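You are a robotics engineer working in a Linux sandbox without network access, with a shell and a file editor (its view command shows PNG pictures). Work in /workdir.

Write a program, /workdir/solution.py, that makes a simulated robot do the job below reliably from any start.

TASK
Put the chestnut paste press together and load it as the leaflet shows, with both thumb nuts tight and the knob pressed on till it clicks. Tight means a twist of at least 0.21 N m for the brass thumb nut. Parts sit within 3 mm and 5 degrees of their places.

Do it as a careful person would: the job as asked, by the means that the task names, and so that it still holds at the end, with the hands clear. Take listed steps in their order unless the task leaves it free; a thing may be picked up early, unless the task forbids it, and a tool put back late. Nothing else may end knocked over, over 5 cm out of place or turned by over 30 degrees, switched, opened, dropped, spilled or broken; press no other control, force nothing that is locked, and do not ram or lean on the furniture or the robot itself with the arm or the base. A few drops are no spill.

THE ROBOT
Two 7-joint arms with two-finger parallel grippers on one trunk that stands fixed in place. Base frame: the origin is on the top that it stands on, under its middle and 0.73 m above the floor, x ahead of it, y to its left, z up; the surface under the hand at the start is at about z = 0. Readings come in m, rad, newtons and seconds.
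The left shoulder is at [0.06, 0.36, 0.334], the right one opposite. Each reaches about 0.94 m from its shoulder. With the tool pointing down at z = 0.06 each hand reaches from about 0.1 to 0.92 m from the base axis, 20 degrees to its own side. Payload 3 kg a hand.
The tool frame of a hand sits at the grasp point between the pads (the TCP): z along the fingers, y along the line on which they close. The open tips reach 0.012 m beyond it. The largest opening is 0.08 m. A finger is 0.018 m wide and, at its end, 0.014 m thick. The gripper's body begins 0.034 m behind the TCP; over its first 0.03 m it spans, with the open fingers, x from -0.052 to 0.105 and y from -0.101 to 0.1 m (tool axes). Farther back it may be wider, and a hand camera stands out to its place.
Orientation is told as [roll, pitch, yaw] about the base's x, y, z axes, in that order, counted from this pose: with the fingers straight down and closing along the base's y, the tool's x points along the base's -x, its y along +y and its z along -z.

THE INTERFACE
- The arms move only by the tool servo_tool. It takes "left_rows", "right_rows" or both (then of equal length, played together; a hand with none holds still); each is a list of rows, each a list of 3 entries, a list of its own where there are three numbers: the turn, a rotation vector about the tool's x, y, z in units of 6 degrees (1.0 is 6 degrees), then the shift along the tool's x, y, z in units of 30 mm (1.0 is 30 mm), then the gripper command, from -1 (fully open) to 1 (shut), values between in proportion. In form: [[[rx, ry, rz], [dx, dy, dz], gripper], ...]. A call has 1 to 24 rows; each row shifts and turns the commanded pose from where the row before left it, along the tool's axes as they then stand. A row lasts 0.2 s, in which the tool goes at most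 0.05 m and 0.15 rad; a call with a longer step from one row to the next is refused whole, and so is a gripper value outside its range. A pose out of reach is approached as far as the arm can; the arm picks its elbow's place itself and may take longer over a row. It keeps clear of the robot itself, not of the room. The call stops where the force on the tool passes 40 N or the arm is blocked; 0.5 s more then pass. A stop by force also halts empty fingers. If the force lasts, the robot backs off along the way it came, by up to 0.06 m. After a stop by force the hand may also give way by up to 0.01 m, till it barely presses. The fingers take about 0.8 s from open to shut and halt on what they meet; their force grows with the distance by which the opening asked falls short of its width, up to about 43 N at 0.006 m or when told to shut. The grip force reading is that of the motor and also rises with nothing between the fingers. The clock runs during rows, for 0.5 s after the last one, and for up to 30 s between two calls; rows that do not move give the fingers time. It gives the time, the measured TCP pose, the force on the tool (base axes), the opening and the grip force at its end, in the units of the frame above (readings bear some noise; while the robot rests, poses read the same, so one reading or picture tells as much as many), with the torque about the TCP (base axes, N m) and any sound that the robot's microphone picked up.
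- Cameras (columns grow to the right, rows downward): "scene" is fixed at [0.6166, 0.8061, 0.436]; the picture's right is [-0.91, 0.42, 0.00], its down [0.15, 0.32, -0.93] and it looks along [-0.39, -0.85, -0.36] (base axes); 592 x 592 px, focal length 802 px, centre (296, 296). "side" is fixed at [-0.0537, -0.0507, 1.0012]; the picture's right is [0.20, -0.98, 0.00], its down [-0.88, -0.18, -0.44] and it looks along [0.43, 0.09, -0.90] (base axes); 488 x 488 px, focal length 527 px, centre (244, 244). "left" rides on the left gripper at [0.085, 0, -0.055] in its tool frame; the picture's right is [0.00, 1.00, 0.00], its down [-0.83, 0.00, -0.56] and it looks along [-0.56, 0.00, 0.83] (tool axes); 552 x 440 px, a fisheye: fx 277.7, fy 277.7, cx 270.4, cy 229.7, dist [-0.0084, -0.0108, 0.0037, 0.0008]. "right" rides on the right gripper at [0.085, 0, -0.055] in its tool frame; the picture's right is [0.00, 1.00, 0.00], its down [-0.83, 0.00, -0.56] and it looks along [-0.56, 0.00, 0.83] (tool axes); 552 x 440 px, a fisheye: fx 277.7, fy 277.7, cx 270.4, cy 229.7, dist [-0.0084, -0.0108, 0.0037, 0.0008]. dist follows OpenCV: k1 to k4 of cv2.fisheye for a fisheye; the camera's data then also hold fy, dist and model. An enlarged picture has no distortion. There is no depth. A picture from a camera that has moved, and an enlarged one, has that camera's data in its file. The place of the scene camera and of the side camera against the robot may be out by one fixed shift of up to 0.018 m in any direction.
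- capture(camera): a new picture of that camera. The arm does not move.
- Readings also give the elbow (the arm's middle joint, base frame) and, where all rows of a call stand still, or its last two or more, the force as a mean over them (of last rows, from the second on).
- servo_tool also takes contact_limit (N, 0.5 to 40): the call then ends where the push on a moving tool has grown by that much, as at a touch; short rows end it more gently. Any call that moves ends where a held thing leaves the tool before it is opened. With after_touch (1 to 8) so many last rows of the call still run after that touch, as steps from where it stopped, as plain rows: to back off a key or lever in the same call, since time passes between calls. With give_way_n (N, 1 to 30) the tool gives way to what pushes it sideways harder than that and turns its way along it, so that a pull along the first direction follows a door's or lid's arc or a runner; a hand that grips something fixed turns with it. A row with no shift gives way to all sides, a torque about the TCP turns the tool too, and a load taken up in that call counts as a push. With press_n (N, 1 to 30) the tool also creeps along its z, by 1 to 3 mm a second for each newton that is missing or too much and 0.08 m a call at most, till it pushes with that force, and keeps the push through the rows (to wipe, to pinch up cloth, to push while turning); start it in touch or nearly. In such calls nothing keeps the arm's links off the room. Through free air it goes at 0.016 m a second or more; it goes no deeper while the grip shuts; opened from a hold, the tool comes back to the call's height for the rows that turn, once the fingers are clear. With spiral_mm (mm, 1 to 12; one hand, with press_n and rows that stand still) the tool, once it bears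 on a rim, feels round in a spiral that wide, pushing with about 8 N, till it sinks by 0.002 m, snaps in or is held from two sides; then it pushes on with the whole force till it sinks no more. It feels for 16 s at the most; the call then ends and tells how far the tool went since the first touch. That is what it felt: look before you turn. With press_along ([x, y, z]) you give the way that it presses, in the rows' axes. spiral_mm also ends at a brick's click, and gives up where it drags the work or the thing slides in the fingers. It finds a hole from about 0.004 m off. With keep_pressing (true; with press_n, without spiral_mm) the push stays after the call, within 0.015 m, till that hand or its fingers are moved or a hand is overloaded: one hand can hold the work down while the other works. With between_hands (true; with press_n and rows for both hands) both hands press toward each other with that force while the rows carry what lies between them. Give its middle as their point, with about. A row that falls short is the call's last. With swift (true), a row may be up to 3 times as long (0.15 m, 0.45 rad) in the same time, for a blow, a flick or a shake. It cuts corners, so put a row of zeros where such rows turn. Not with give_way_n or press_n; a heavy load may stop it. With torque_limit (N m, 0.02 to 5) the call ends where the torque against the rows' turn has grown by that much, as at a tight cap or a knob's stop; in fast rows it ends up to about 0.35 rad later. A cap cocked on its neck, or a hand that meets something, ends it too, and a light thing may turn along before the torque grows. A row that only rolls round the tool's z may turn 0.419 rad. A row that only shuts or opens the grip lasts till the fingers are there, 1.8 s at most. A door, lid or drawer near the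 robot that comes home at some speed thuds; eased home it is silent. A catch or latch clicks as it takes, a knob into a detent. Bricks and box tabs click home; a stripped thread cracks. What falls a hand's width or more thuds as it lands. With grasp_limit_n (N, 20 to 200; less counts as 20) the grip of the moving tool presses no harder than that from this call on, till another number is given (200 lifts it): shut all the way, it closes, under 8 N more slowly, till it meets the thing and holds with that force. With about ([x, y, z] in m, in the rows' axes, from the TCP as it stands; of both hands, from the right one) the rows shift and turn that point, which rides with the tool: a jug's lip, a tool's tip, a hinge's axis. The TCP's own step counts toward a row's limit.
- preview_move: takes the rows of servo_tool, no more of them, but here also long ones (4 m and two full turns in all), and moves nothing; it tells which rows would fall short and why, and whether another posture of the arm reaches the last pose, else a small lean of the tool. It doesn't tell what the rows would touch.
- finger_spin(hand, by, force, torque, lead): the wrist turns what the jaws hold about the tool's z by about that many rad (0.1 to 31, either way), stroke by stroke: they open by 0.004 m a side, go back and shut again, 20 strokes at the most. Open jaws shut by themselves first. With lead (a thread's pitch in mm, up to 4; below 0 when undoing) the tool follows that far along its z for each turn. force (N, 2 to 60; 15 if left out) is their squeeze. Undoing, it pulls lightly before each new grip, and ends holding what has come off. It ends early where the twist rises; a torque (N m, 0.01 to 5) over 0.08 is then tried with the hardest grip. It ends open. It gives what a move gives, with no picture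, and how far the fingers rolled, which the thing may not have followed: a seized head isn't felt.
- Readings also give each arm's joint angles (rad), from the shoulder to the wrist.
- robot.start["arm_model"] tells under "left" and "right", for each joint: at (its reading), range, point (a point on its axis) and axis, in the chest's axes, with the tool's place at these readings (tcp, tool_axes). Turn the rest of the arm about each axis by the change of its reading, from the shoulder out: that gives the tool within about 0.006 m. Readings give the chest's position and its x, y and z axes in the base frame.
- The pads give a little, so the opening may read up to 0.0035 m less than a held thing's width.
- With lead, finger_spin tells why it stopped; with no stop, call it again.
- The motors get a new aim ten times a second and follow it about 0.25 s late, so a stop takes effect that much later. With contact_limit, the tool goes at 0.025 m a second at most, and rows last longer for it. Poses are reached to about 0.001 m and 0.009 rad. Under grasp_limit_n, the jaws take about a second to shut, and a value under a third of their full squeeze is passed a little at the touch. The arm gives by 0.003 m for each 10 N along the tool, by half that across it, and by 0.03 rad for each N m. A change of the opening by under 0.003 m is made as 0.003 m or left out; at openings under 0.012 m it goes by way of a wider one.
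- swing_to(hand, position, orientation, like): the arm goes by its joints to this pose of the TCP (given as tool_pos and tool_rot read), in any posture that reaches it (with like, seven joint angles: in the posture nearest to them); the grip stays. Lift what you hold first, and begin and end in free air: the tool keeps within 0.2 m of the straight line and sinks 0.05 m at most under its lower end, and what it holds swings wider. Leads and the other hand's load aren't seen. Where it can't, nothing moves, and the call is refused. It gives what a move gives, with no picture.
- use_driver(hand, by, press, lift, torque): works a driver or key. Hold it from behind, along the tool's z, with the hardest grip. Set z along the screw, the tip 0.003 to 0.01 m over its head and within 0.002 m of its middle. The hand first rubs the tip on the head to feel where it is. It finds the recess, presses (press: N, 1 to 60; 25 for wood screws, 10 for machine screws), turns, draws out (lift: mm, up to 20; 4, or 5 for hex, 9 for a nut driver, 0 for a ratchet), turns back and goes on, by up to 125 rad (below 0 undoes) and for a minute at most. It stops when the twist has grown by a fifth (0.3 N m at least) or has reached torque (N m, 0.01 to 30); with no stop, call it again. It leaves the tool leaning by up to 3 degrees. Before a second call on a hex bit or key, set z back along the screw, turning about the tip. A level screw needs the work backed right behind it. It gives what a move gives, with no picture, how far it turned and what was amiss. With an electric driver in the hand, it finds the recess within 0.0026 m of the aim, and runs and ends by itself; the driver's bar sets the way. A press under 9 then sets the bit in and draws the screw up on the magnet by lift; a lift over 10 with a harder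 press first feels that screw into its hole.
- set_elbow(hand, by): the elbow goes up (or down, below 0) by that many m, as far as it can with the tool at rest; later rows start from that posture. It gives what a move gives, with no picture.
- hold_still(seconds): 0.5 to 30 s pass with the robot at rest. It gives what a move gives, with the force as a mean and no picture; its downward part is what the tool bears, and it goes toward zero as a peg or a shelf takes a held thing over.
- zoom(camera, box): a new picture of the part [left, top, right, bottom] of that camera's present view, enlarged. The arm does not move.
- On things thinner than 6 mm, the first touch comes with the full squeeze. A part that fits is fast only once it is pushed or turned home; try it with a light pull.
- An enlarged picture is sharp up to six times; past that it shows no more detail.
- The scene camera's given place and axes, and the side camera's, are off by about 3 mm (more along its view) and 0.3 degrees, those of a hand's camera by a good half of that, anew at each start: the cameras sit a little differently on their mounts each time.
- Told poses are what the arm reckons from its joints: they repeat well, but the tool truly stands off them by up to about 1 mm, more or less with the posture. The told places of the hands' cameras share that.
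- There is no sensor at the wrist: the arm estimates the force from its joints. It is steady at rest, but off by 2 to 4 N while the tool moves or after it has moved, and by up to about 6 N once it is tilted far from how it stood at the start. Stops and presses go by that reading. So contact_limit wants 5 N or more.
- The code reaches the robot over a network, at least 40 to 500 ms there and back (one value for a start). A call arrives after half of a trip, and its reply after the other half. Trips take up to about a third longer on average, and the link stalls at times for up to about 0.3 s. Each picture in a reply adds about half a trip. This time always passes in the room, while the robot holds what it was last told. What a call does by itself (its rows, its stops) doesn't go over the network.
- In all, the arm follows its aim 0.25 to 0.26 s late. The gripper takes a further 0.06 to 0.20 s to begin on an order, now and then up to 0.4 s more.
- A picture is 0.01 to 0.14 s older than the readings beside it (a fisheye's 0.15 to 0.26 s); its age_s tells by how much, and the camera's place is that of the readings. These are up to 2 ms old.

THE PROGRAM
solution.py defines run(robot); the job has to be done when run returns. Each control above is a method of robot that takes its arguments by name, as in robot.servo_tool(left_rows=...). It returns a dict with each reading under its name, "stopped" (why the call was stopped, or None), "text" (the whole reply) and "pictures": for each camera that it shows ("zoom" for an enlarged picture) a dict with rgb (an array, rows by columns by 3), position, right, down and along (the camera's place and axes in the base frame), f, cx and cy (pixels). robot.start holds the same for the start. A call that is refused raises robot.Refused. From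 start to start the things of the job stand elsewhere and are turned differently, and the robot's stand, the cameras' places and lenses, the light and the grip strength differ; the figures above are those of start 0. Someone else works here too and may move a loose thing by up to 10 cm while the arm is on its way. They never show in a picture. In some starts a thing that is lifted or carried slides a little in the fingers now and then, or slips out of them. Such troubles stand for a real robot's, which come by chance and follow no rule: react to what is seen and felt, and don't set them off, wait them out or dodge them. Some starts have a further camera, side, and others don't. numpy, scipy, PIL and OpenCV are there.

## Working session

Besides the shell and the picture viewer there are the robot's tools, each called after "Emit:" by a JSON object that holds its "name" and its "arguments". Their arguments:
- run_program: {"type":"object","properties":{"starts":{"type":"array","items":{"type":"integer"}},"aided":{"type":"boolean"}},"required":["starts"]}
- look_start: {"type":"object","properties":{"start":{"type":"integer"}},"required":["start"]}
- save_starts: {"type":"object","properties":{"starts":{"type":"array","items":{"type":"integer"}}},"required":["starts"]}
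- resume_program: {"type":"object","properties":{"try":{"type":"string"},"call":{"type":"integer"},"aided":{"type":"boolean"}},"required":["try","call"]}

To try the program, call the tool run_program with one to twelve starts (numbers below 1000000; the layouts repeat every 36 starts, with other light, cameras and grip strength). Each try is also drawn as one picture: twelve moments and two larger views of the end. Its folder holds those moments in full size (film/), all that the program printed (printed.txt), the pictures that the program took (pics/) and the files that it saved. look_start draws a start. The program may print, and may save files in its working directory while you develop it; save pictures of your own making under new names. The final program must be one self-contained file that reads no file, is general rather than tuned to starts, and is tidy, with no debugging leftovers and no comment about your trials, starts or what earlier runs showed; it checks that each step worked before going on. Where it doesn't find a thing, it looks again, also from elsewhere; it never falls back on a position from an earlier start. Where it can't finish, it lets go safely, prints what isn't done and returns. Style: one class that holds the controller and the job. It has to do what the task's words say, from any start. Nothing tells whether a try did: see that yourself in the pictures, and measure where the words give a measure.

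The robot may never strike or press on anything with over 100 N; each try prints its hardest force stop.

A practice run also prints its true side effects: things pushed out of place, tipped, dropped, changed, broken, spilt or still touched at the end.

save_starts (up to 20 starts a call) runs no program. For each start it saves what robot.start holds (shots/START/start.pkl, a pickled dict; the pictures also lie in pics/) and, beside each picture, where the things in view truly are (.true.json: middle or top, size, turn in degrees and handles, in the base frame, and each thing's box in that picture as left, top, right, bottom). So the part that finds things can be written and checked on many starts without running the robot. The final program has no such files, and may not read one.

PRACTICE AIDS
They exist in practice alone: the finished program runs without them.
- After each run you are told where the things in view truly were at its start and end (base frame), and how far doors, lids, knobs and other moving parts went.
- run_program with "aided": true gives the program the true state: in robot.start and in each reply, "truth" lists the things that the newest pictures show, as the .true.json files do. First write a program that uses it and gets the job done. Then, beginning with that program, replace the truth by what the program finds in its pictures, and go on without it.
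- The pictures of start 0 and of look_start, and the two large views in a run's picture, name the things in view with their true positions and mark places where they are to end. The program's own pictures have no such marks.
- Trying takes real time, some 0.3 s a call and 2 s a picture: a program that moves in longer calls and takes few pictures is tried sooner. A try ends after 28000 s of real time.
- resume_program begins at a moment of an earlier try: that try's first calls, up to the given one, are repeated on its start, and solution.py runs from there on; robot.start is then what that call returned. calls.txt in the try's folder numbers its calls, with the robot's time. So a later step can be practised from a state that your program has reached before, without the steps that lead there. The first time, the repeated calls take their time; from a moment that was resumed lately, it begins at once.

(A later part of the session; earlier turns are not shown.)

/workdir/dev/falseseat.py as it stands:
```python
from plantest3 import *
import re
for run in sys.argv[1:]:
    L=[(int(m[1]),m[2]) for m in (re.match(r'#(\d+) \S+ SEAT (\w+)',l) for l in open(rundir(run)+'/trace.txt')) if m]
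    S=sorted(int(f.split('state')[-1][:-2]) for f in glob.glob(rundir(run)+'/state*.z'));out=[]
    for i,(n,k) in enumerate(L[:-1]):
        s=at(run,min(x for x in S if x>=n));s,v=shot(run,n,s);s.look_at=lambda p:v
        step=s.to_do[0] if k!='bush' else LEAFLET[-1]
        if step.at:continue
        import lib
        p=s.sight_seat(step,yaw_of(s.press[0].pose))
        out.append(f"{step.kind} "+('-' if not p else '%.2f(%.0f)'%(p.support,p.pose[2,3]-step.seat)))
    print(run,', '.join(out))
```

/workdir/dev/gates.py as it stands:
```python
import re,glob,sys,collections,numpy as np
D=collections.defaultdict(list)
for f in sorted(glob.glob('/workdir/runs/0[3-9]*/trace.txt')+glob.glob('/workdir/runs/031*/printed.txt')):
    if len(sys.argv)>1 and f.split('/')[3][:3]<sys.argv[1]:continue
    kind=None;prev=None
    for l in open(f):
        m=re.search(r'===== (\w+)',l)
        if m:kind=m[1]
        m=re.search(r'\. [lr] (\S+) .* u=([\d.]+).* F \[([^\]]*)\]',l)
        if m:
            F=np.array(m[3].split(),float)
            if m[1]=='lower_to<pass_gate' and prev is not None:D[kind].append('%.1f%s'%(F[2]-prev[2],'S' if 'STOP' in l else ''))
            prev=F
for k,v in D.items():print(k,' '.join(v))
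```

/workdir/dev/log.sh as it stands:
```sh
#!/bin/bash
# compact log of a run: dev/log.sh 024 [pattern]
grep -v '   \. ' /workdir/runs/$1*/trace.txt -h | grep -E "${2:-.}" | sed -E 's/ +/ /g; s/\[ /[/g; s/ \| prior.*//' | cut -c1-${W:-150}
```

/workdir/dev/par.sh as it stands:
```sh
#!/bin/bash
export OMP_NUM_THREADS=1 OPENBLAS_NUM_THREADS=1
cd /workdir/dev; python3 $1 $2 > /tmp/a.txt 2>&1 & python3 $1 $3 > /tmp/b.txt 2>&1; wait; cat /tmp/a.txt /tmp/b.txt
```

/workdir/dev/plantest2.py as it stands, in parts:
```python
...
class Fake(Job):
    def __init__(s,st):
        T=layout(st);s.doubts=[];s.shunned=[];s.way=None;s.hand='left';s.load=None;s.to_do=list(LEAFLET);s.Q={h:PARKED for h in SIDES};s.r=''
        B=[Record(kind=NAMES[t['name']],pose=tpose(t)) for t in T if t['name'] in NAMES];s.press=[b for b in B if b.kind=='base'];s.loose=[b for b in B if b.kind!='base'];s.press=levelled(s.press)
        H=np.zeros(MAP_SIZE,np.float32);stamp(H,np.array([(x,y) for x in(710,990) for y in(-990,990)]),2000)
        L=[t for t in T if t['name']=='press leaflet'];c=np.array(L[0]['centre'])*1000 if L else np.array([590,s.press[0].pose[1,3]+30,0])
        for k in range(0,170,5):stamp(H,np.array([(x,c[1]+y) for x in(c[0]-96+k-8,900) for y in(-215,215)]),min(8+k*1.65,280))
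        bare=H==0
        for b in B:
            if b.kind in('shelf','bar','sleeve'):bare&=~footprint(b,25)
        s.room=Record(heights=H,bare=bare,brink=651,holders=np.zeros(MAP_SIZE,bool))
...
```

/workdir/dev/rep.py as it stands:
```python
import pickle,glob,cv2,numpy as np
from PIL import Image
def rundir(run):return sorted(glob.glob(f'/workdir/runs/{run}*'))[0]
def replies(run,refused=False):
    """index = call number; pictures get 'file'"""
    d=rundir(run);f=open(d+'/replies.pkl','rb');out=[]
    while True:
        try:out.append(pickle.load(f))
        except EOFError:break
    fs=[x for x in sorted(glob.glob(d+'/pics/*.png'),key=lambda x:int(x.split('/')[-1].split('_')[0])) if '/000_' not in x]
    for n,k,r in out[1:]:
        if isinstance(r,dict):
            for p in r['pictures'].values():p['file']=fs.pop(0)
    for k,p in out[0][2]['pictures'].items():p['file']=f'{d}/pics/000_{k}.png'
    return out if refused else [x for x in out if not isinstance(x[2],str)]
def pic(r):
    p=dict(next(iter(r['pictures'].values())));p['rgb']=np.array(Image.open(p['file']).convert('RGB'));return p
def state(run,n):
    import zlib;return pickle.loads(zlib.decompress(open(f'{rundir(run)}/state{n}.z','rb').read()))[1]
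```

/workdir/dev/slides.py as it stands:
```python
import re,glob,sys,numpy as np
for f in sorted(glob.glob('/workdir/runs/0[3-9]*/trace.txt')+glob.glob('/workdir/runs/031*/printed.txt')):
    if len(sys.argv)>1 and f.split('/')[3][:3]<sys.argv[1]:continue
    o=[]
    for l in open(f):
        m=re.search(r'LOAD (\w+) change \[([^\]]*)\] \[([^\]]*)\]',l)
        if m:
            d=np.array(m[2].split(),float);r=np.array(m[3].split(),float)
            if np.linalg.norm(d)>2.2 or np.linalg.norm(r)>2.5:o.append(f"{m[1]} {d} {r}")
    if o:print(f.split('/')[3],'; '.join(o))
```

```bash
cd /workdir && sed -i 's/s.press=levelled(s.press)/s.press[0].pose=levelled(s.press[0].pose);s.unseen=None/' dev/plantest2.py && dev/par.sh replay.py "044_start5 044_start0 043_start13 042_start11" "044_start2 044_start4 043_start10 034_start3"
```

```text
044_start5 0.5s cup 1.1>1.5 shel 0.7>0.4 die 1.0>0.7 ring 0.9>1.1 barr 0.9>1.0 past 3.6>1.1 pist 5.2>0.8 pist 5.2>0.5 slee 0.3>0.5 slee 0.4>1.0 bar 1.0>1.1 bush 3.0>0.6 nut 0.5>0.6 nut 0.5>0.7 knob 3.2>0.9 
    cup 0.55/0.8/-0 shel 0.89/1.4/1 die 0.68/0.1/-0 ring 0.72/1.5/0 barr 0.60/0.2/-0 past 0.46/0.7/-0 past 0.48/0.5/0 pist 0.76/0.8/0 slee 0.67/0.2/-0 slee 0.78/0.9/-0 bar 0.84/0.7/1 bush 0.74/0.6/0 nut 0.68/1.8/-0 nut 0.66/0.6/0 knob 0.65/0.8/0 knob 0.68/0.3/0
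044_start0 0.5s cup 1.1>0.3 shel 0.3>0.2 die 0.4>0.4 ring 0.4>0.5 barr 0.7>0.9 past 2.9>0.6 pist 2.5>0.4 slee 0.1>0.2 slee 1.0>0.9 bar 0.7>0.7 bush 0.5>0.7 nut 0.6>0.2 nut 0.4>0.6 knob 0.2>0.2 
    cup 0.59/0.4/-0 shel 0.87/0.5/1 die 0.73/0.1/-0 ring 0.78/0.4/0 barr 0.57/1.0/-0 past 0.52/0.6/-0 pist 0.61/0.8/-0 slee 0.67/0.5/0 slee 0.78/0.3/-0 bar 0.82/0.4/1 bush 0.74/0.3/0 nut 0.65/0.7/0 nut 0.70/0.5/0 knob 0.61/0.7/0 knob 0.61/0.5/0
043_start13 0.5s cup 0.7>0.3 shel 0.8>0.9 die 1.1>0.7 ring 0.6>0.7 barr 1.3>1.3 past 1.1>0.9 pist 1.0>0.9 slee 1.2>1.1 slee 0.5>0.9 bar 1.1>1.3 bush 0.2>0.6 nut 1.3>1.9 nut 0.6>1.1 knob 1.6>1.5 
    cup 0.60/0.2/-0 shel 0.86/0.3/1 die 0.79/0.6/-0 ring 0.80/2.4/0 barr 0.57/0.9/-0 past 0.63/2.6/-0 pist 0.72/2.1/-0 slee 0.57/1.1/-0 slee 0.60/2.3/0 bar 0.81/1.2/1 bush 0.72/2.1/0 nut 0.69/1.5/-0 nut 0.70/1.6/0 knob 0.64/2.1/0
042_start11 0.5s cup 1.6>1.6 shel 0.3>0.4 die 0.9>0.7 ring 0.4>0.4 barr 0.3>0.2 past 1.6>0.9 pist 0.7>0.7 slee 0.4>0.3 slee 0.4>0.2 bar 0.9>1.4 bush 0.5>1.4 nut 1.0>0.9 nut 0.8>0.8 knob 0.6>0.7 
    cup 0.60/0.4/-0 shel 0.85/0.6/1 die 0.79/1.1/-0 ring 0.82/1.1/0 barr 0.53/0.5/-0 past 0.67/0.5/0 pist 0.75/1.6/-0 slee 0.66/0.6/-0 slee 0.69/1.0/-0 bar 0.78/0.3/1 bush 0.76/0.6/-0 nut 0.67/0.3/0 nut 0.71/0.2/-0 knob 0.64/0.3/0
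044_start2 0.5s cup 1.5>0.5 shel 0.8>0.8 die 1.1>1.0 ring 0.9>1.1 barr 1.2>1.3 past 0.9>0.8 pist 1.2>1.1 slee 0.8>0.8 slee 1.0>1.1 bar 0.2>0.3 bush 0.4>0.2 nut 0.7>0.6 nut 0.7>0.8 knob 0.4>0.5 
    cup 0.55/0.9/-0 shel 0.86/0.8/1 die 0.73/0.9/-0 ring 0.68/0.5/0 barr 0.51/1.1/-0 past 0.65/0.4/-0 pist 0.67/0.4/-0 slee 0.72/0.7/-0 slee 0.75/0.7/-0 bar 0.83/0.4/1 bush 0.76/0.5/0 nut 0.64/1.1/0 nut 0.68/1.1/-0 nut 0.67/0.8/0 knob 0.50/0.5/0 knob 0.52/1.0/-0
044_start4 0.5s cup 0.6>0.4 shel 0.3>0.3 die 1.0>0.7 ring 1.4>1.3 barr 1.1>1.2 past 0.3>0.3 pist 1.1>1.2 slee 0.5>0.5 slee 0.1>0.2 bar 0.5>0.3 bush 0.9>0.7 nut 0.5>0.9 nut 0.8>0.7 knob 0.2>0.3 
    cup 0.58/0.6/-0 shel 0.84/0.1/0 die 0.74/0.1/0 ring 0.71/0.2/0 barr 0.37/0.9/-0 past 0.48/0.6/0 pist 0.60/0.3/-0 slee 0.67/0.3/0 slee 0.71/0.2/-0 bar 0.79/0.6/1 bush 0.80/1.1/0 nut 0.71/1.4/-0 nut 0.61/0.7/0 knob 0.55/0.4/0 knob 0.53/0.6/0
043_start10 0.5s cup 0.1>1.3 shel 0.7>0.7 die 0.9>0.9 ring 0.9>0.6 barr 0.5>0.4 past 1.0>0.9 pist 0.4>0.3 slee 0.7>0.8 slee 1.2>1.0 bar 0.8>0.4 bush 2.3>0.6 bush 1.1>0.9 nut 0.9>1.7 nut 0.4>0.3 knob 1.4>0.4 
    cup 0.58/0.8/-0 shel 0.87/1.1/1 die 0.75/0.7/-0 ring 0.81/0.7/0 barr 0.59/0.9/-0 past 0.59/0.8/-0 pist 0.72/1.0/-0 slee 0.44/0.5/-0 slee 0.63/1.1/0 bar 0.82/0.6/1 bush 0.76/0.3/0 nut 0.66/1.4/-0 nut 0.71/0.5/-0
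034_start3 0.5s cup 2.1>1.6 shel 1.4>1.2 die 1.0>0.8 ring 0.2>0.4 barr 1.6>1.7 past 3.3>1.1 pist 1.1>0.7 slee 0.8>0.7 slee 1.3>1.5 bar 0.6>1.2 bush 0.5>0.5 nut 1.1>1.2 nut 0.3>0.1 knob 1.2>1.0 
    cup 0.65/0.6/-0 shel 0.86/0.9/1 die 0.77/1.3/-0 ring 0.83/1.1/0 barr 0.57/0.8/-0 past 0.60/1.6/0 pist 0.75/1.6/0 slee 0.66/0.6/-0 slee 0.71/0.8/-0 bar 0.79/1.0/0 bush 0.74/1.0/0 nut 0.75/0.5/1 nut 0.70/0.6/-0 knob 0.63/1.4/-0
```

```bash
cd /workdir && sed -i 's/s.sight_seat(step,yaw_of(s.press\[0\].pose))/s.sight_seat(step)/; s/^for run in sys.argv/SEAT_SUPPORTS.update({k:.1 for k in SHAPES})\nfor run in sys.argv/' dev/falseseat.py && dev/par.sh falseseat.py "042_start11 043_start13 044_start0 044_start5" "043_start10 034_start3 044_start2 044_start4"
```

```text
042_start11 shelf -, die 0.13(-2), ring 0.40(-2), barrel 0.15(-1), paste 0.32(11), piston 0.32(-1), bar -, bush 0.25(-2), knob -, knob -
043_start13 shelf -, die 0.18(-2), ring 0.37(-2), barrel 0.18(-1), paste 0.29(12), piston 0.29(-1), bar -, bush 0.22(-1), knob -, knob -
Traceback (most recent call last):
  File "/workdir/dev/falseseat.py", line 8, in <module>
    s=at(run,min(x for x in S if x>=n));s,v=shot(run,n,s);s.look_at=lambda p:v
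             ~~~^^^^^^^^^^^^^^^^^^^^^^
ValueError: min() iterable argument is empty
043_start10 shelf -, die 0.16(-2), ring 0.34(-1), barrel 0.18(-1), paste 0.26(11), piston 0.32(-1), bar -, bush 0.14(-2), knob -
034_start3 shelf -, die 0.18(-2), ring 0.42(-1), barrel 0.20(-1), paste 0.23(9), piston 0.26(-1), bar -, bush 0.26(-2), knob -, knob -
Traceback (most recent call last):
  File "/workdir/dev/falseseat.py", line 8, in <module>
    s=at(run,min(x for x in S if x>=n));s,v=shot(run,n,s);s.look_at=lambda p:v
             ~~~^^^^^^^^^^^^^^^^^^^^^^
ValueError: min() iterable argument is empty
```

```bash
cd /workdir && dev/e <<'EOF'
sub('H','''{"cup": 0.25, "ring": 0.45, "barrel": 0.25, "paste": 0.2}''','''{"ring": 0.55, "barrel": 0.27, "piston": 0.42}''')
sub('H','''SEAT_SUPPORTS.get(step.kind, 0.3)''','''SEAT_SUPPORTS.get(step.kind, 0.33)''')
sub('H','''0.03, least + 0.12)''','''0.03, least + 0.08)''')
EOF
```

```text
(no output)
```

Emit:
{"name": "run_program", "arguments": {"starts": [6,7,8,9], "aided": true}}

```text
start 6: the program ran to its end; ended at 1649 s after 1054 calls; force stops 0; side effects: none; picture: runs/045_start6/film.png
truly, at the start (base frame, m): press base middle [0.285, 0.318, 0.089], turned 3.0 degrees; catch cup middle [0.105, 0.203, 0.01], turned 176.0 degrees; barrel shelf middle [0.208, 0.483, 0.019], turned -7.0 degrees; perforated die middle [0.183, -0.119, 0.015], turned -113.0 degrees; red seal ring middle [0.085, 0.105, 0.004], turned 32.0 degrees; clear barrel middle [0.317, -0.006, 0.025], turned -177.0 degrees; chestnut paste roll middle [0.293, 0.116, 0.018], turned 12.0 degrees; piston middle [0.293, -0.153, 0.043], turned 67.0 degrees; long sleeve middle [0.382, 0.479, 0.053], turned -75.0 degrees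; long sleeve middle [0.396, 0.425, 0.053], turned -75.0 degrees; top bar middle [0.218, 0.568, 0.02], turned -7.0 degrees; guide bush middle [0.538, 0.007, 0.009], turned 117.0 degrees; brass thumb nut middle [0.346, -0.079, 0.007], turned 69.0 degrees; brass thumb nut middle [0.54, 0.065, 0.007], turned -131.0 degrees; round knob middle [0.323, 0.188, 0.013], turned -10.0 degrees; press leaflet middle [0.571, 0.37, 0.133], turned -90.0 degrees
truly, at the end (base frame, m): press base middle [0.285, 0.318, 0.089], turned 3.0 degrees; catch cup middle [0.285, 0.318, 0.028], turned -130.0 degrees; barrel shelf middle [0.285, 0.318, 0.066], turned -177.0 degrees; perforated die middle [0.286, 0.318, 0.077], turned 100.0 degrees; red seal ring middle [0.286, 0.318, 0.081], turned -63.0 degrees; clear barrel middle [0.286, 0.318, 0.11], turned -174.0 degrees; chestnut paste roll middle [0.286, 0.319, 0.109], turned 55.0 degrees; piston middle [0.286, 0.319, 0.169], turned 40.0 degrees; long sleeve middle [0.224, 0.314, 0.111], turned -3.0 degrees; long sleeve middle [0.347, 0.322, 0.111], turned -112.0 degrees; top bar middle [0.286, 0.319, 0.157], turned 4.0 degrees; guide bush middle [0.286, 0.319, 0.161], turned -151.0 degrees; brass thumb nut middle [0.223, 0.315, 0.169], turned -169.0 degrees; brass thumb nut middle [0.347, 0.322, 0.169], turned -77.0 degrees; round knob middle [0.286, 0.319, 0.215], turned -46.0 degrees
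truly, parts that move: window sash turns from 0 (shut) to 80 (open) degrees: 0 at the start, 0 to 0 on the way, 0 at the end
die: it has slipped out of the fingers

start 7: the program ran to its end; ended at 1586 s after 783 calls; force stops 0; side effects: none; picture: runs/045_start7/film.png
truly, at the start (base frame, m): press base middle [0.294, 0.07, 0.089], turned 107.0 degrees; catch cup middle [0.203, -0.177, 0.01], turned 141.0 degrees; barrel shelf middle [0.25, 0.269, 0.019], turned -20.0 degrees; perforated die middle [0.073, -0.164, 0.015], turned 167.0 degrees; red seal ring middle [0.427, 0.101, 0.004], turned -106.0 degrees; clear barrel middle [0.459, -0.346, 0.025], turned -128.0 degrees; chestnut paste roll middle [0.336, -0.146, 0.018], turned -164.0 degrees; piston middle [0.152, -0.007, 0.043], turned 55.0 degrees; long sleeve middle [0.414, 0.366, 0.053], turned -87.0 degrees; long sleeve middle [0.417, 0.31, 0.053], turned -87.0 degrees; top bar middle [0.279, 0.35, 0.02], turned -20.0 degrees; guide bush middle [0.302, -0.23, 0.009], turned 113.0 degrees; brass thumb nut middle [0.208, -0.091, 0.007], turned -177.0 degrees; brass thumb nut middle [0.477, -0.203, 0.007], turned 174.0 degrees; round knob middle [0.379, -0.355, 0.013], turned 106.0 degrees; press leaflet middle [0.578, 0.104, 0.133], turned -92.0 degrees
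truly, at the end (base frame, m): press base middle [0.293, 0.07, 0.089], turned 106.0 degrees; catch cup middle [0.293, 0.07, 0.028], turned -133.0 degrees; barrel shelf middle [0.293, 0.07, 0.066], turned -74.0 degrees; perforated die middle [0.292, 0.071, 0.077], turned -117.0 degrees; red seal ring middle [0.292, 0.071, 0.081], turned -172.0 degrees; clear barrel middle [0.292, 0.07, 0.11], turned -162.0 degrees; chestnut paste roll middle [0.291, 0.072, 0.109], turned -77.0 degrees; piston middle [0.293, 0.071, 0.169], turned 30.0 degrees; long sleeve middle [0.277, 0.129, 0.111], turned 70.0 degrees; long sleeve middle [0.311, 0.01, 0.111], turned -56.0 degrees; top bar middle [0.293, 0.071, 0.157], turned 106.0 degrees; guide bush middle [0.293, 0.071, 0.161], turned 171.0 degrees; brass thumb nut middle [0.276, 0.129, 0.169], turned 159.0 degrees; brass thumb nut middle [0.311, 0.01, 0.169], turned 101.0 degrees; round knob middle [0.293, 0.071, 0.215], turned 132.0 degrees
truly, parts that move: window sash turns from 0 (shut) to 80 (open) degrees: 0 at the start, 0 to 0 on the way, 0 at the end
bar: the press is not where it was
bar: stopped in row 4 (left hand): the arm was blocked (forearm on something outside); the commanded pose is now the measured one

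start 8: the program ran to its end; ended at 1416 s after 802 calls; force stops 0; side effects: none; picture: runs/045_start8/film.png
truly, at the start (base frame, m): press base middle [0.281, 0.182, 0.089], turned 15.0 degrees; catch cup middle [0.035, 0.143, 0.01], turned -44.0 degrees; barrel shelf middle [0.292, 0.352, 0.019], turned 26.0 degrees; perforated die middle [0.238, -0.14, 0.015], turned -136.0 degrees; red seal ring middle [0.31, -0.022, 0.004], turned 159.0 degrees; clear barrel middle [0.103, -0.19, 0.025], turned -86.0 degrees; chestnut paste roll middle [0.406, -0.138, 0.018], turned 142.0 degrees; piston middle [0.366, -0.212, 0.043], turned 20.0 degrees; long sleeve middle [0.417, 0.41, 0.053], turned -93.0 degrees; long sleeve middle [0.414, 0.354, 0.053], turned -93.0 degrees; top bar middle [0.254, 0.43, 0.02], turned 26.0 degrees; guide bush middle [0.339, -0.128, 0.009], turned -116.0 degrees; brass thumb nut middle [0.473, -0.041, 0.007], turned 1.0 degrees; brass thumb nut middle [0.591, -0.07, 0.007], turned -21.0 degrees; round knob middle [0.208, 0.058, 0.013], turned -2.0 degrees; press leaflet middle [0.577, 0.205, 0.133], turned -90.0 degrees
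truly, at the end (base frame, m): press base middle [0.281, 0.182, 0.089], turned 14.0 degrees; catch cup middle [0.282, 0.181, 0.028], turned 71.0 degrees; barrel shelf middle [0.281, 0.182, 0.066], turned -166.0 degrees; perforated die middle [0.28, 0.181, 0.077], turned -121.0 degrees; red seal ring middle [0.279, 0.18, 0.081], turned 156.0 degrees; clear barrel middle [0.28, 0.181, 0.11], turned 88.0 degrees; chestnut paste roll middle [0.279, 0.183, 0.109], turned -163.0 degrees; piston middle [0.28, 0.182, 0.169], turned 46.0 degrees; long sleeve middle [0.341, 0.197, 0.111], turned -179.0 degrees; long sleeve middle [0.22, 0.167, 0.111], turned -81.0 degrees; top bar middle [0.28, 0.182, 0.157], turned 14.0 degrees; guide bush middle [0.28, 0.182, 0.161], turned -101.0 degrees; brass thumb nut middle [0.221, 0.166, 0.169], turned -8.0 degrees; brass thumb nut middle [0.341, 0.197, 0.169], turned 137.0 degrees; round knob middle [0.28, 0.182, 0.215], turned -48.0 degrees
truly, parts that move: window sash turns from 0 (shut) to 80 (open) degrees: 0 at the start, 0 to 0 on the way, 0 at the end
cup: the cup is not where it was

start 9: the program ran to its end; ended at 1578 s after 947 calls; force stops 0; side effects: none; picture: runs/045_start9/film.png
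truly, at the start (base frame, m): press base middle [0.314, 0.192, 0.089], turned 51.0 degrees; catch cup middle [0.324, -0.061, 0.01], turned 150.0 degrees; barrel shelf middle [0.301, 0.375, 0.019], turned -7.0 degrees; perforated die middle [0.587, -0.079, 0.015], turned -45.0 degrees; red seal ring middle [0.069, -0.088, 0.004], turned 93.0 degrees; clear barrel middle [0.155, 0.078, 0.025], turned 131.0 degrees; chestnut paste roll middle [0.249, 0.032, 0.018], turned 3.0 degrees; piston middle [0.403, -0.137, 0.043], turned 31.0 degrees; long sleeve middle [0.431, 0.468, 0.053], turned -79.0 degrees; long sleeve middle [0.442, 0.413, 0.053], turned -79.0 degrees; top bar middle [0.312, 0.46, 0.02], turned -7.0 degrees; guide bush middle [0.154, -0.196, 0.009], turned -110.0 degrees; brass thumb nut middle [0.322, -0.268, 0.007], turned 132.0 degrees; brass thumb nut middle [0.204, -0.135, 0.007], turned 156.0 degrees; round knob middle [0.323, -0.144, 0.013], turned -166.0 degrees; press leaflet middle [0.597, 0.221, 0.133], turned -90.0 degrees
truly, at the end (base frame, m): press base middle [0.328, 0.206, 0.089], turned 22.0 degrees; catch cup middle [0.328, 0.206, 0.028], turned 112.0 degrees; barrel shelf middle [0.329, 0.207, 0.066], turned 22.0 degrees; perforated die middle [0.329, 0.206, 0.077], turned 68.0 degrees; red seal ring middle [0.329, 0.205, 0.081], turned 144.0 degrees; clear barrel middle [0.329, 0.205, 0.11], turned 110.0 degrees; chestnut paste roll middle [0.329, 0.204, 0.109], turned -47.0 degrees; piston middle [0.329, 0.205, 0.169], turned -6.0 degrees; long sleeve middle [0.271, 0.182, 0.111], turned -152.0 degrees; long sleeve middle [0.385, 0.229, 0.111], turned -166.0 degrees; top bar middle [0.329, 0.206, 0.157], turned 22.0 degrees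; guide bush middle [0.329, 0.205, 0.161], turned -113.0 degrees; brass thumb nut middle [0.271, 0.183, 0.169], turned 68.0 degrees; brass thumb nut middle [0.386, 0.229, 0.169], turned 148.0 degrees; round knob middle [0.329, 0.205, 0.215], turned -175.0 degrees
truly, parts that move: window sash turns from 0 (shut) to 80 (open) degrees: 0 at the start, 0 to 0 on the way, 0 at the end
nut: the fingers have lost the nut
nut: the nut is not where it was
```

```bash
cd /workdir; c(){ sed -E 's/ +/ /g; s/\| prior.*//' | cut -c1-175; }; grep -B8 -m1 "^die:" runs/045_start6/trace.txt | c; W=200 dev/log.sh 045_start6 "PLAN die|SURVEY|PART die|HOVER|ROOM"; echo; grep -B6 -A4 -m2 "^bar:" runs/045_start7/trace.txt | c; echo; grep -B3 -m1 "^cup:" runs/045_start8/trace.txt | c; W=400 dev/log.sh 045_start8 SURVEY | grep -o "cup[^ ]*"
```

```text
#174 320s PART die moved [1.4 0.9 0.8] like 0.77 ERR die [-0.5 -0.4 -0. ] lean 0.5/0
#175 323s . r go_down<take [482.3 -58.9 90.8] w=50.9 F [1.7 0.5 1.1] 
#176 324s . r go_down<take [480.8 -58.1 67.3] w=50.9 F [ 0.5 -1. 0.8] 
#177 324s PART die moved [-0.8 0.2 0. ] like 0.35 ERR die [-0.7 0.4 0. ] lean 0.4/0
#178 326s . r take [480.6 -58.5 47.8] w=50.9 F [1.5 1.5 1.7] 
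#179 328s . r take [480.2 -58.5 29.9] w=50.9 F [0.2 1.1 0.7] 
#180 330s . r grip<take [480.3 -58.6 30.1] w=37.9 F [0.2 1. 0.7] 
#181 332s . r rise<fit_in [480.5 -57.6 251.9] w=0.0 F [ 1.2 -0.1 -0.5] STOP the held thing left the tool; the commanded pose is now the HEARD thud
die: it has slipped out of the fingers
#36 42s SURVEY cpu 30 base [286.1 318.8] 4 shelf(209,484):0.76 bar(220,569):0.69 ring(85,105):0.92 die(183,-120):0.70 paste(294,117):0.85 bush(539,7):0.86 nut(541,65):0.82 nut(347,-79):0.75 knob(324,1
#133 235s PLAN die cost 11.7 left tilt 0 pick 0.7 put 0.7 RELAY[480. -60.] cpu 5
#145 265s PART die moved [0.9 -0. 0. ] like 0.69 ERR die [-1.6 0.2 -0. ] lean 0.1/0
#148 269s PART die moved [-0.7 0.2 0. ] like 0.36 ERR die [-1. -0.2 -0. ] lean 0.1/0
#163 296s PLAN die cost 3.3 right tilt 0 pick 0.7 put 2.0 cpu 1
#174 320s PART die moved [1.4 0.9 0.8] like 0.77 ERR die [-0.5 -0.4 -0. ] lean 0.5/0
#177 324s PART die moved [-0.8 0.2 0. ] like 0.35 ERR die [-0.7 0.4 0. ] lean 0.4/0
#212 369s SURVEY cpu 29 base [286.2 318.7] 4 bar(220,569):0.70 ring(85,105):0.92 die(375,-31):0.72 paste(294,117):0.85 bush(539,7):0.85 nut(541,66):0.81 nut(347,-80):0.75 knob(324,189):0.68 piston(294
#212 369s PLAN die cost 3.4 right tilt 0 pick 0.8 put 2.0 cpu 1
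#222 418s PART die moved [-1. 0.5 0. ] like 0.80 ERR die [-0. 0.2 -0. ] lean 0.1/0
#225 422s PART die moved [-0.1 0.3 0. ] like 0.34 ERR die [-0.3 -0. -0. ] lean 0.0/0

#355 697s . r rise<fit_in [317.2 335.1 283. ] u=268.9 w=33.3 F [ 0. -1.1 -1.6] 
#356 702s . r swing_straight<swing [281.8 109.7 282.4] u=268.3 w=33.3 F [-1.9 0.7 -1.5] 
#357 703s . r hover<bring [281.9 109.7 282.4] u=268.3 w=33.3 F [-2.2 0.8 -1.5] 
#358 703s . hover ok r [281.9 109.5 166. ] 2.0 [ 1.1 -0. 0.1 2.2 0. 0.9 -0.7] [ 1.1 0.2 -0. 2.3 0. 0.6 -0.7]
#359 703s LOAD bar change [-0.3 0. 1.1] [-0.1 0. -0. ] sup 0.83 ERR bar [ 0.4 0.5 -0.4] lean 0.2/0 dyaw -0.4 
#359 703s PRESS 8 moved [0. 0. 0.] 0.0 sup 0.23 ERR base [0.7 0.3 0. ] lean 0.0/0 dyaw -0.4 REL [-0.3 0.3 0.4]
bar: the press is not where it was
#360 709s . r swing_straight<swing [ 408.3 -149.9 282.4] u=267.1 w=33.3 F [-0.4 2.1 -0.1] 
#361 710s . r hover<bring [ 408.3 -149.8 282.2] u=266.9 w=33.3 F [-0.7 1.8 0.6] 
#362 710s . hover ok r [ 408.2 -150. 15.3] 10.3 [ 0.5 -0.4 0. 2.6 0. 0.9 -2.6] [ 0.5 0.4 0. 2.6 -0. 0.1 -2.6]
#363 713s . r go_down<set_down [ 407.8 -149.8 79.7] u=64.2 w=33.3 F [-0.2 0.8 -1.6] 
--
#403 808s . hover ok l [ 487.4 -148.9 17. ] 10.8 [ 1.1 0.3 -0.1 2. -0.8 0.7 -1.6] [ 1.6 1. -0.7 1.9 -0.3 0.1 -1.6]
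#404 808s PART bar moved [ 0.4 -0.9 0. ] like 0.86 ERR bar [-0.5 -0.1 0.4] lean 0.1/0 dyaw 0.2
#405 812s . l go_down<take [ 488. -149.4 70.9] w=45.5 F [ 2.9 -0.1 1.1] 
#406 814s . l go_down<take [ 487.8 -149.4 46.7] w=45.5 F [ 3.3 -1.5 1.2] 
#407 814s PART bar moved [0.7 0.1 0. ] like 0.70 ERR bar [ 0.1 -0.2 -0.1] lean 0.1/0 dyaw 0.1
#408 817s . l take [ 488. -155.1 35.8] w=45.5 F [ 1.4 -0.6 0.9] STOP the arm was blocked (forearm on something outside); the com 
bar: stopped in row 4 (left hand): the arm was blocked (forearm on something outside); the commanded pose is now the measured one
#409 818s . l grip<free_hand [ 488. -155.1 35.8] w=53.5 F [ 1.5 -0.5 0.9] 
#410 822s . l rise<free_hand [ 487.9 -155.2 281.1] w=53.5 F [ 2.7 -1.1 -0.7] 
#411 823s . l grip<survey [ 487.9 -155.4 280.9] w=79.5 F [ 2.8 -1.2 -0.6] 
#412 826s . l swing_straight<swing [556.2 150.8 362. ] w=79.5 F [ 2.4 -0.9 1.1] 

#42 87s . r go_down<take [ 33.8 141.9 82.2] w=66.0 F [-0.6 2. 1.1] 
#43 89s . r go_down<take [ 34.7 142. 57.9] w=66.0 F [0.3 1.2 0.3] 
#44 89s PART cup moved [0. 0. 0.] like 0.00 ERR cup [-96.6 -21.6 0.4] lean 0.0/0
cup: the cup is not where it was
cup(34,142):0.65
cup(101,213):0.67
```

```bash
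cd /workdir && c(){ sed -E 's/ +/ /g; s/\| prior.*//' | cut -c1-150; }; grep -B60 -m1 "^nut:" runs/045_start9/trace.txt | c | tail -n 50; W=170 dev/log.sh 045_start9 "PLAN nut|SURVEY|PART nut|HOVER|ROOM|^nut|SEAT nut"
```

```text
#629 982s . l grip<screw_down [351.3 239.6 183.3] w=38.1 F [ 1.7 -1. 0.6] 
#630 986s . l roll<screw_down [352.6 240.6 183.8] w=38.1 F [ 0.4 -1.7 1.1] tq -0.1 
#631 986s . l screw_down<fit_in [351.6 240.5 184.3] w=38.1 F [ 0.4 -1.3 1.4] 
#632 988s . l grip<screw_down [350.5 241.5 183.4] w=27.3 F [-2. 3.3 2. ] 
#633 991s . l roll<screw_down [351.6 239.4 183. ] w=27.0 F [ 1.6 -4.6 0.9] tq -0.01 
#634 992s . l grip<screw_down [351.5 239.4 182.9] w=38.1 F [ 1.1 -0.2 1.1] 
#635 996s . l roll<screw_down [351.7 241.3 183.3] w=38.1 F [ 1.1 -1.2 0.9] tq -0.03 
#636 997s . l screw_down<fit_in [351.7 240.2 183.1] w=38.1 F [-0.1 -1.1 1. ] 
#637 998s . l grip<screw_down [351.1 241.7 182.6] w=27.0 F [-2.3 4.9 1.7] 
#638 1001s . l roll<screw_down [350.7 240. 181.5] w=26.7 F [-2.1 -2.5 0.8] tq -0.01 
#639 1002s . l grip<screw_down [351.8 240.1 182.6] w=37.5 F [ 1.5 -1.3 1.1] 
#640 1005s . l roll<screw_down [352. 240.8 182. ] w=37.5 F [ 0.5 -1.4 1.9] tq 0.02 
#641 1006s . l screw_down<fit_in [352.1 240.5 182.9] w=37.5 F [ 0.5 -1.1 0.6] 
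#642 1007s . l grip<screw_down [350.7 241.8 182.5] w=26.7 F [-2.9 3.1 2.2] 
#643 1010s . l roll<screw_down [351.9 239.1 181.8] w=26.7 F [ 2. -4.9 0.3] tq -0.09 
#644 1012s . l grip<screw_down [351.9 239.1 181.7] w=37.5 F [ 1. -0.1 -0.1] 
#645 1015s . l roll<screw_down [352.4 240.4 182.8] w=37.5 F [ 0.5 -1.5 1.1] tq -0.06 
#646 1016s . l screw_down<fit_in [352.4 240.2 182.8] w=37.5 F [ 0.2 -1.3 1.4] 
#647 1017s . l grip<screw_down [351.1 241.5 182.2] w=26.7 F [-2.4 3. 2.4] 
#648 1020s . l roll<screw_down [352.2 239.2 181.3] w=26.7 F [ 0.4 -5.6 0.4] tq -0.09 
#649 1022s . l grip<screw_down [352.1 239.2 181.2] w=37.5 F [-0.3 -0.2 0.8] 
#650 1025s . l roll<screw_down [352.2 240.9 181.9] w=37.5 F [ 0.6 0. -0.1] tq -0.05 
#651 1026s . l screw_down<fit_in [352.2 240.9 181.8] w=37.5 F [ 0.6 -0.8 -0.1] 
#652 1027s . l grip<screw_down [350.6 241.3 181.2] w=26.7 F [-1.3 3.2 1.3] 
#653 1030s . l roll<screw_down [351.8 240.1 180.7] w=26.7 F [ 4.3 -3.1 -1.7] tq -0.02 
#654 1032s . l grip<screw_down [351.7 240.1 180.6] w=37.5 F [ 1. -0.9 0.5] 
#655 1035s . l roll<screw_down [352.2 240.6 184. ] w=37.5 F [ 1. -0.8 1. ] tq -0.21 
#656 1036s . l screw_down<fit_in [352.3 240.5 181.5] w=37.5 F [ 0.5 -1.1 0.8] 
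#657 1037s . l grip<screw_down [350.8 242.2 181. ] w=26.7 F [-2.5 5.5 2.1] 
#658 1040s . l roll<screw_down [351.8 240.3 180.3] w=26.7 F [ 3.5 -4. 0.7] tq -0.06 
#659 1041s . l grip<screw_down [351.7 240.5 182.8] w=37.5 F [-0.2 -1.8 1.1] 
#660 1044s . l roll<screw_down [351.7 240.8 182.3] w=37.5 F [ 0.8 -1.4 0.4] tq -0.02 
#661 1045s . l screw_down<fit_in [351.7 240.2 182.3] w=37.5 F [ 1. -1.1 -0.1] 
#662 1046s . l grip<screw_down [351.5 241.9 181.7] w=26.7 F [-2.6 5.4 1.1] 
#663 1050s . l roll<screw_down [352.8 240.4 180.7] w=26.7 F [ 6.8 -3.7 0.7] tq -0.05 
#664 1051s . l grip<screw_down [352.8 240.4 180.6] w=37.5 F [ 1.2 -2.1 1.3] 
#665 1055s . l roll<screw_down [352.4 240.4 182.1] w=37.5 F [ 0.1 -0.1 0.9] tq 0.05 
#666 1056s . l screw_down<fit_in [352.5 240.2 182.3] w=37.5 F [-0.4 -0.8 1. ] 
#667 1057s . l grip<screw_down [352.7 242.7 182.5] w=26.2 F [1.3 6.4 2.5] 
#668 1062s . l roll<screw_down [352.1 241.9 182.4] w=26.5 F [2. 2.1 1.1] tq -0.06 
#669 1063s . l grip<screw_down [352. 242. 182.3] w=38.3 F [ 0.8 -0.6 0.7] 
#670 1066s . l roll<screw_down [352.4 241.1 181.9] w=38.3 F [ 1.2 -1.3 1.4] tq -0.12 
#671 1067s . l screw_down<fit_in [352.5 240. 182.1] w=38.3 F [ 0.6 -0.8 1.7] 
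#672 1068s . l grip<screw_down [351.7 240.9 181.8] w=26.7 F [-1.2 2.7 0.6] 
#673 1071s . l roll<screw_down [356.3 244.7 183.3] w=0.0 F [ 6.9 5.8 -5.9] tq 0.11 STOP the held thing left the tool; the commanded pose is now the 
#674 1072s . l grip<screw_down [355.4 246.2 181.4] w=37.8 F [ 1.6 3.8 -3.8] 
#675 1075s . l roll<screw_down [352.1 242.1 185.5] w=37.3 F [-13.5 -4.7 5.1] tq -0.51 
#676 1076s . l screw_down<fit_in [352.3 241.5 184.7] w=36.7 F [-14.9 -3. 13.1] 
#677 1077s . l grip<screw_down [355.2 241.2 182.2] w=0.0 F [ 1.4 -2. 0.8] 
nut: the fingers have lost the nut
#36 44s SURVEY cpu 34 base [315.2 192.6] 51 shelf(302,375):0.68 bar(313,461):0.72 ring(71,-88):0.91 die(588,-79):0.70 paste(250,33):0.83 bush(155,-195):0.90 nut(322,-268)
#465 716s PLAN nut cost 4.6 left tilt 0 pick 0.7 put 3.9 cpu 1
#465 716s PLAN nut cost 4.6 left tilt 0 pick 0.7 put 3.9 cpu 1
#471 726s PART nut moved [1.2 -1.3 0. ] like 0.61 ERR nut [-1. 1. -0.] lean 0.0/0
#474 730s PART nut moved [-0.2 0.4 0. ] like 0.23 ERR nut [-0.7 0.8 -0. ] lean 0.1/0
#574 902s SEAT nut sup 0.69 off [-0.4 -0. -1. ] ERR nut [0.3 -0. -1. ] lean 0.1/0
#575 905s PLAN nut cost 4.7 left tilt 0 pick 0.7 put 4.0 cpu 1
#581 912s PART nut moved [0.3 -1.3 0. ] like 0.60 ERR nut [-0.5 1.3 -0. ] lean 0.0/0
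#584 917s PART nut moved [-0.3 0.8 0. ] like 0.19 ERR nut [0.3 0.8 0. ] lean 0.1/0
nut: the fingers have lost the nut
#736 1170s SURVEY cpu 66 base [329.1 206.1] 22 nut(331,-340):0.36 knob(324,-144):0.75
#736 1170s PLAN nut cost 3.8 left tilt 0 pick 0.8 put 3.0 cpu 1
#742 1208s PART nut moved [0. 0. 0.] like 0.00 ERR nut [-362.6 382. -162. ] lean 0.0/0
nut: the nut is not where it was
#802 1301s SURVEY cpu 63 base [329.1 206.2] 22 knob(324,-144):0.75
#813 1349s SEAT nut sup 0.72 off [-0.3 0.3 -0.6] ERR nut [0.7 0.3 -0.6] lean 0.1/0
#814 1352s PLAN nut cost 3.0 right tilt 0 pick 1.4 put 1.5 cpu 1
#819 1356s PART nut moved [-0.2 -0.1 0.2] like 0.75 ERR nut [0.5 0.6 -0.4] lean 0.1/0
#822 1360s PART nut moved [0.2 0.1 -0.1] like 0.75 ERR nut [0.7 0.4 -0.5] lean 0.1/0
#904 1510s SEAT nut sup 0.63 off [-0. 0.1 -0.2] ERR nut [0.1 0.3 -0.2] lean 0.1/0
```

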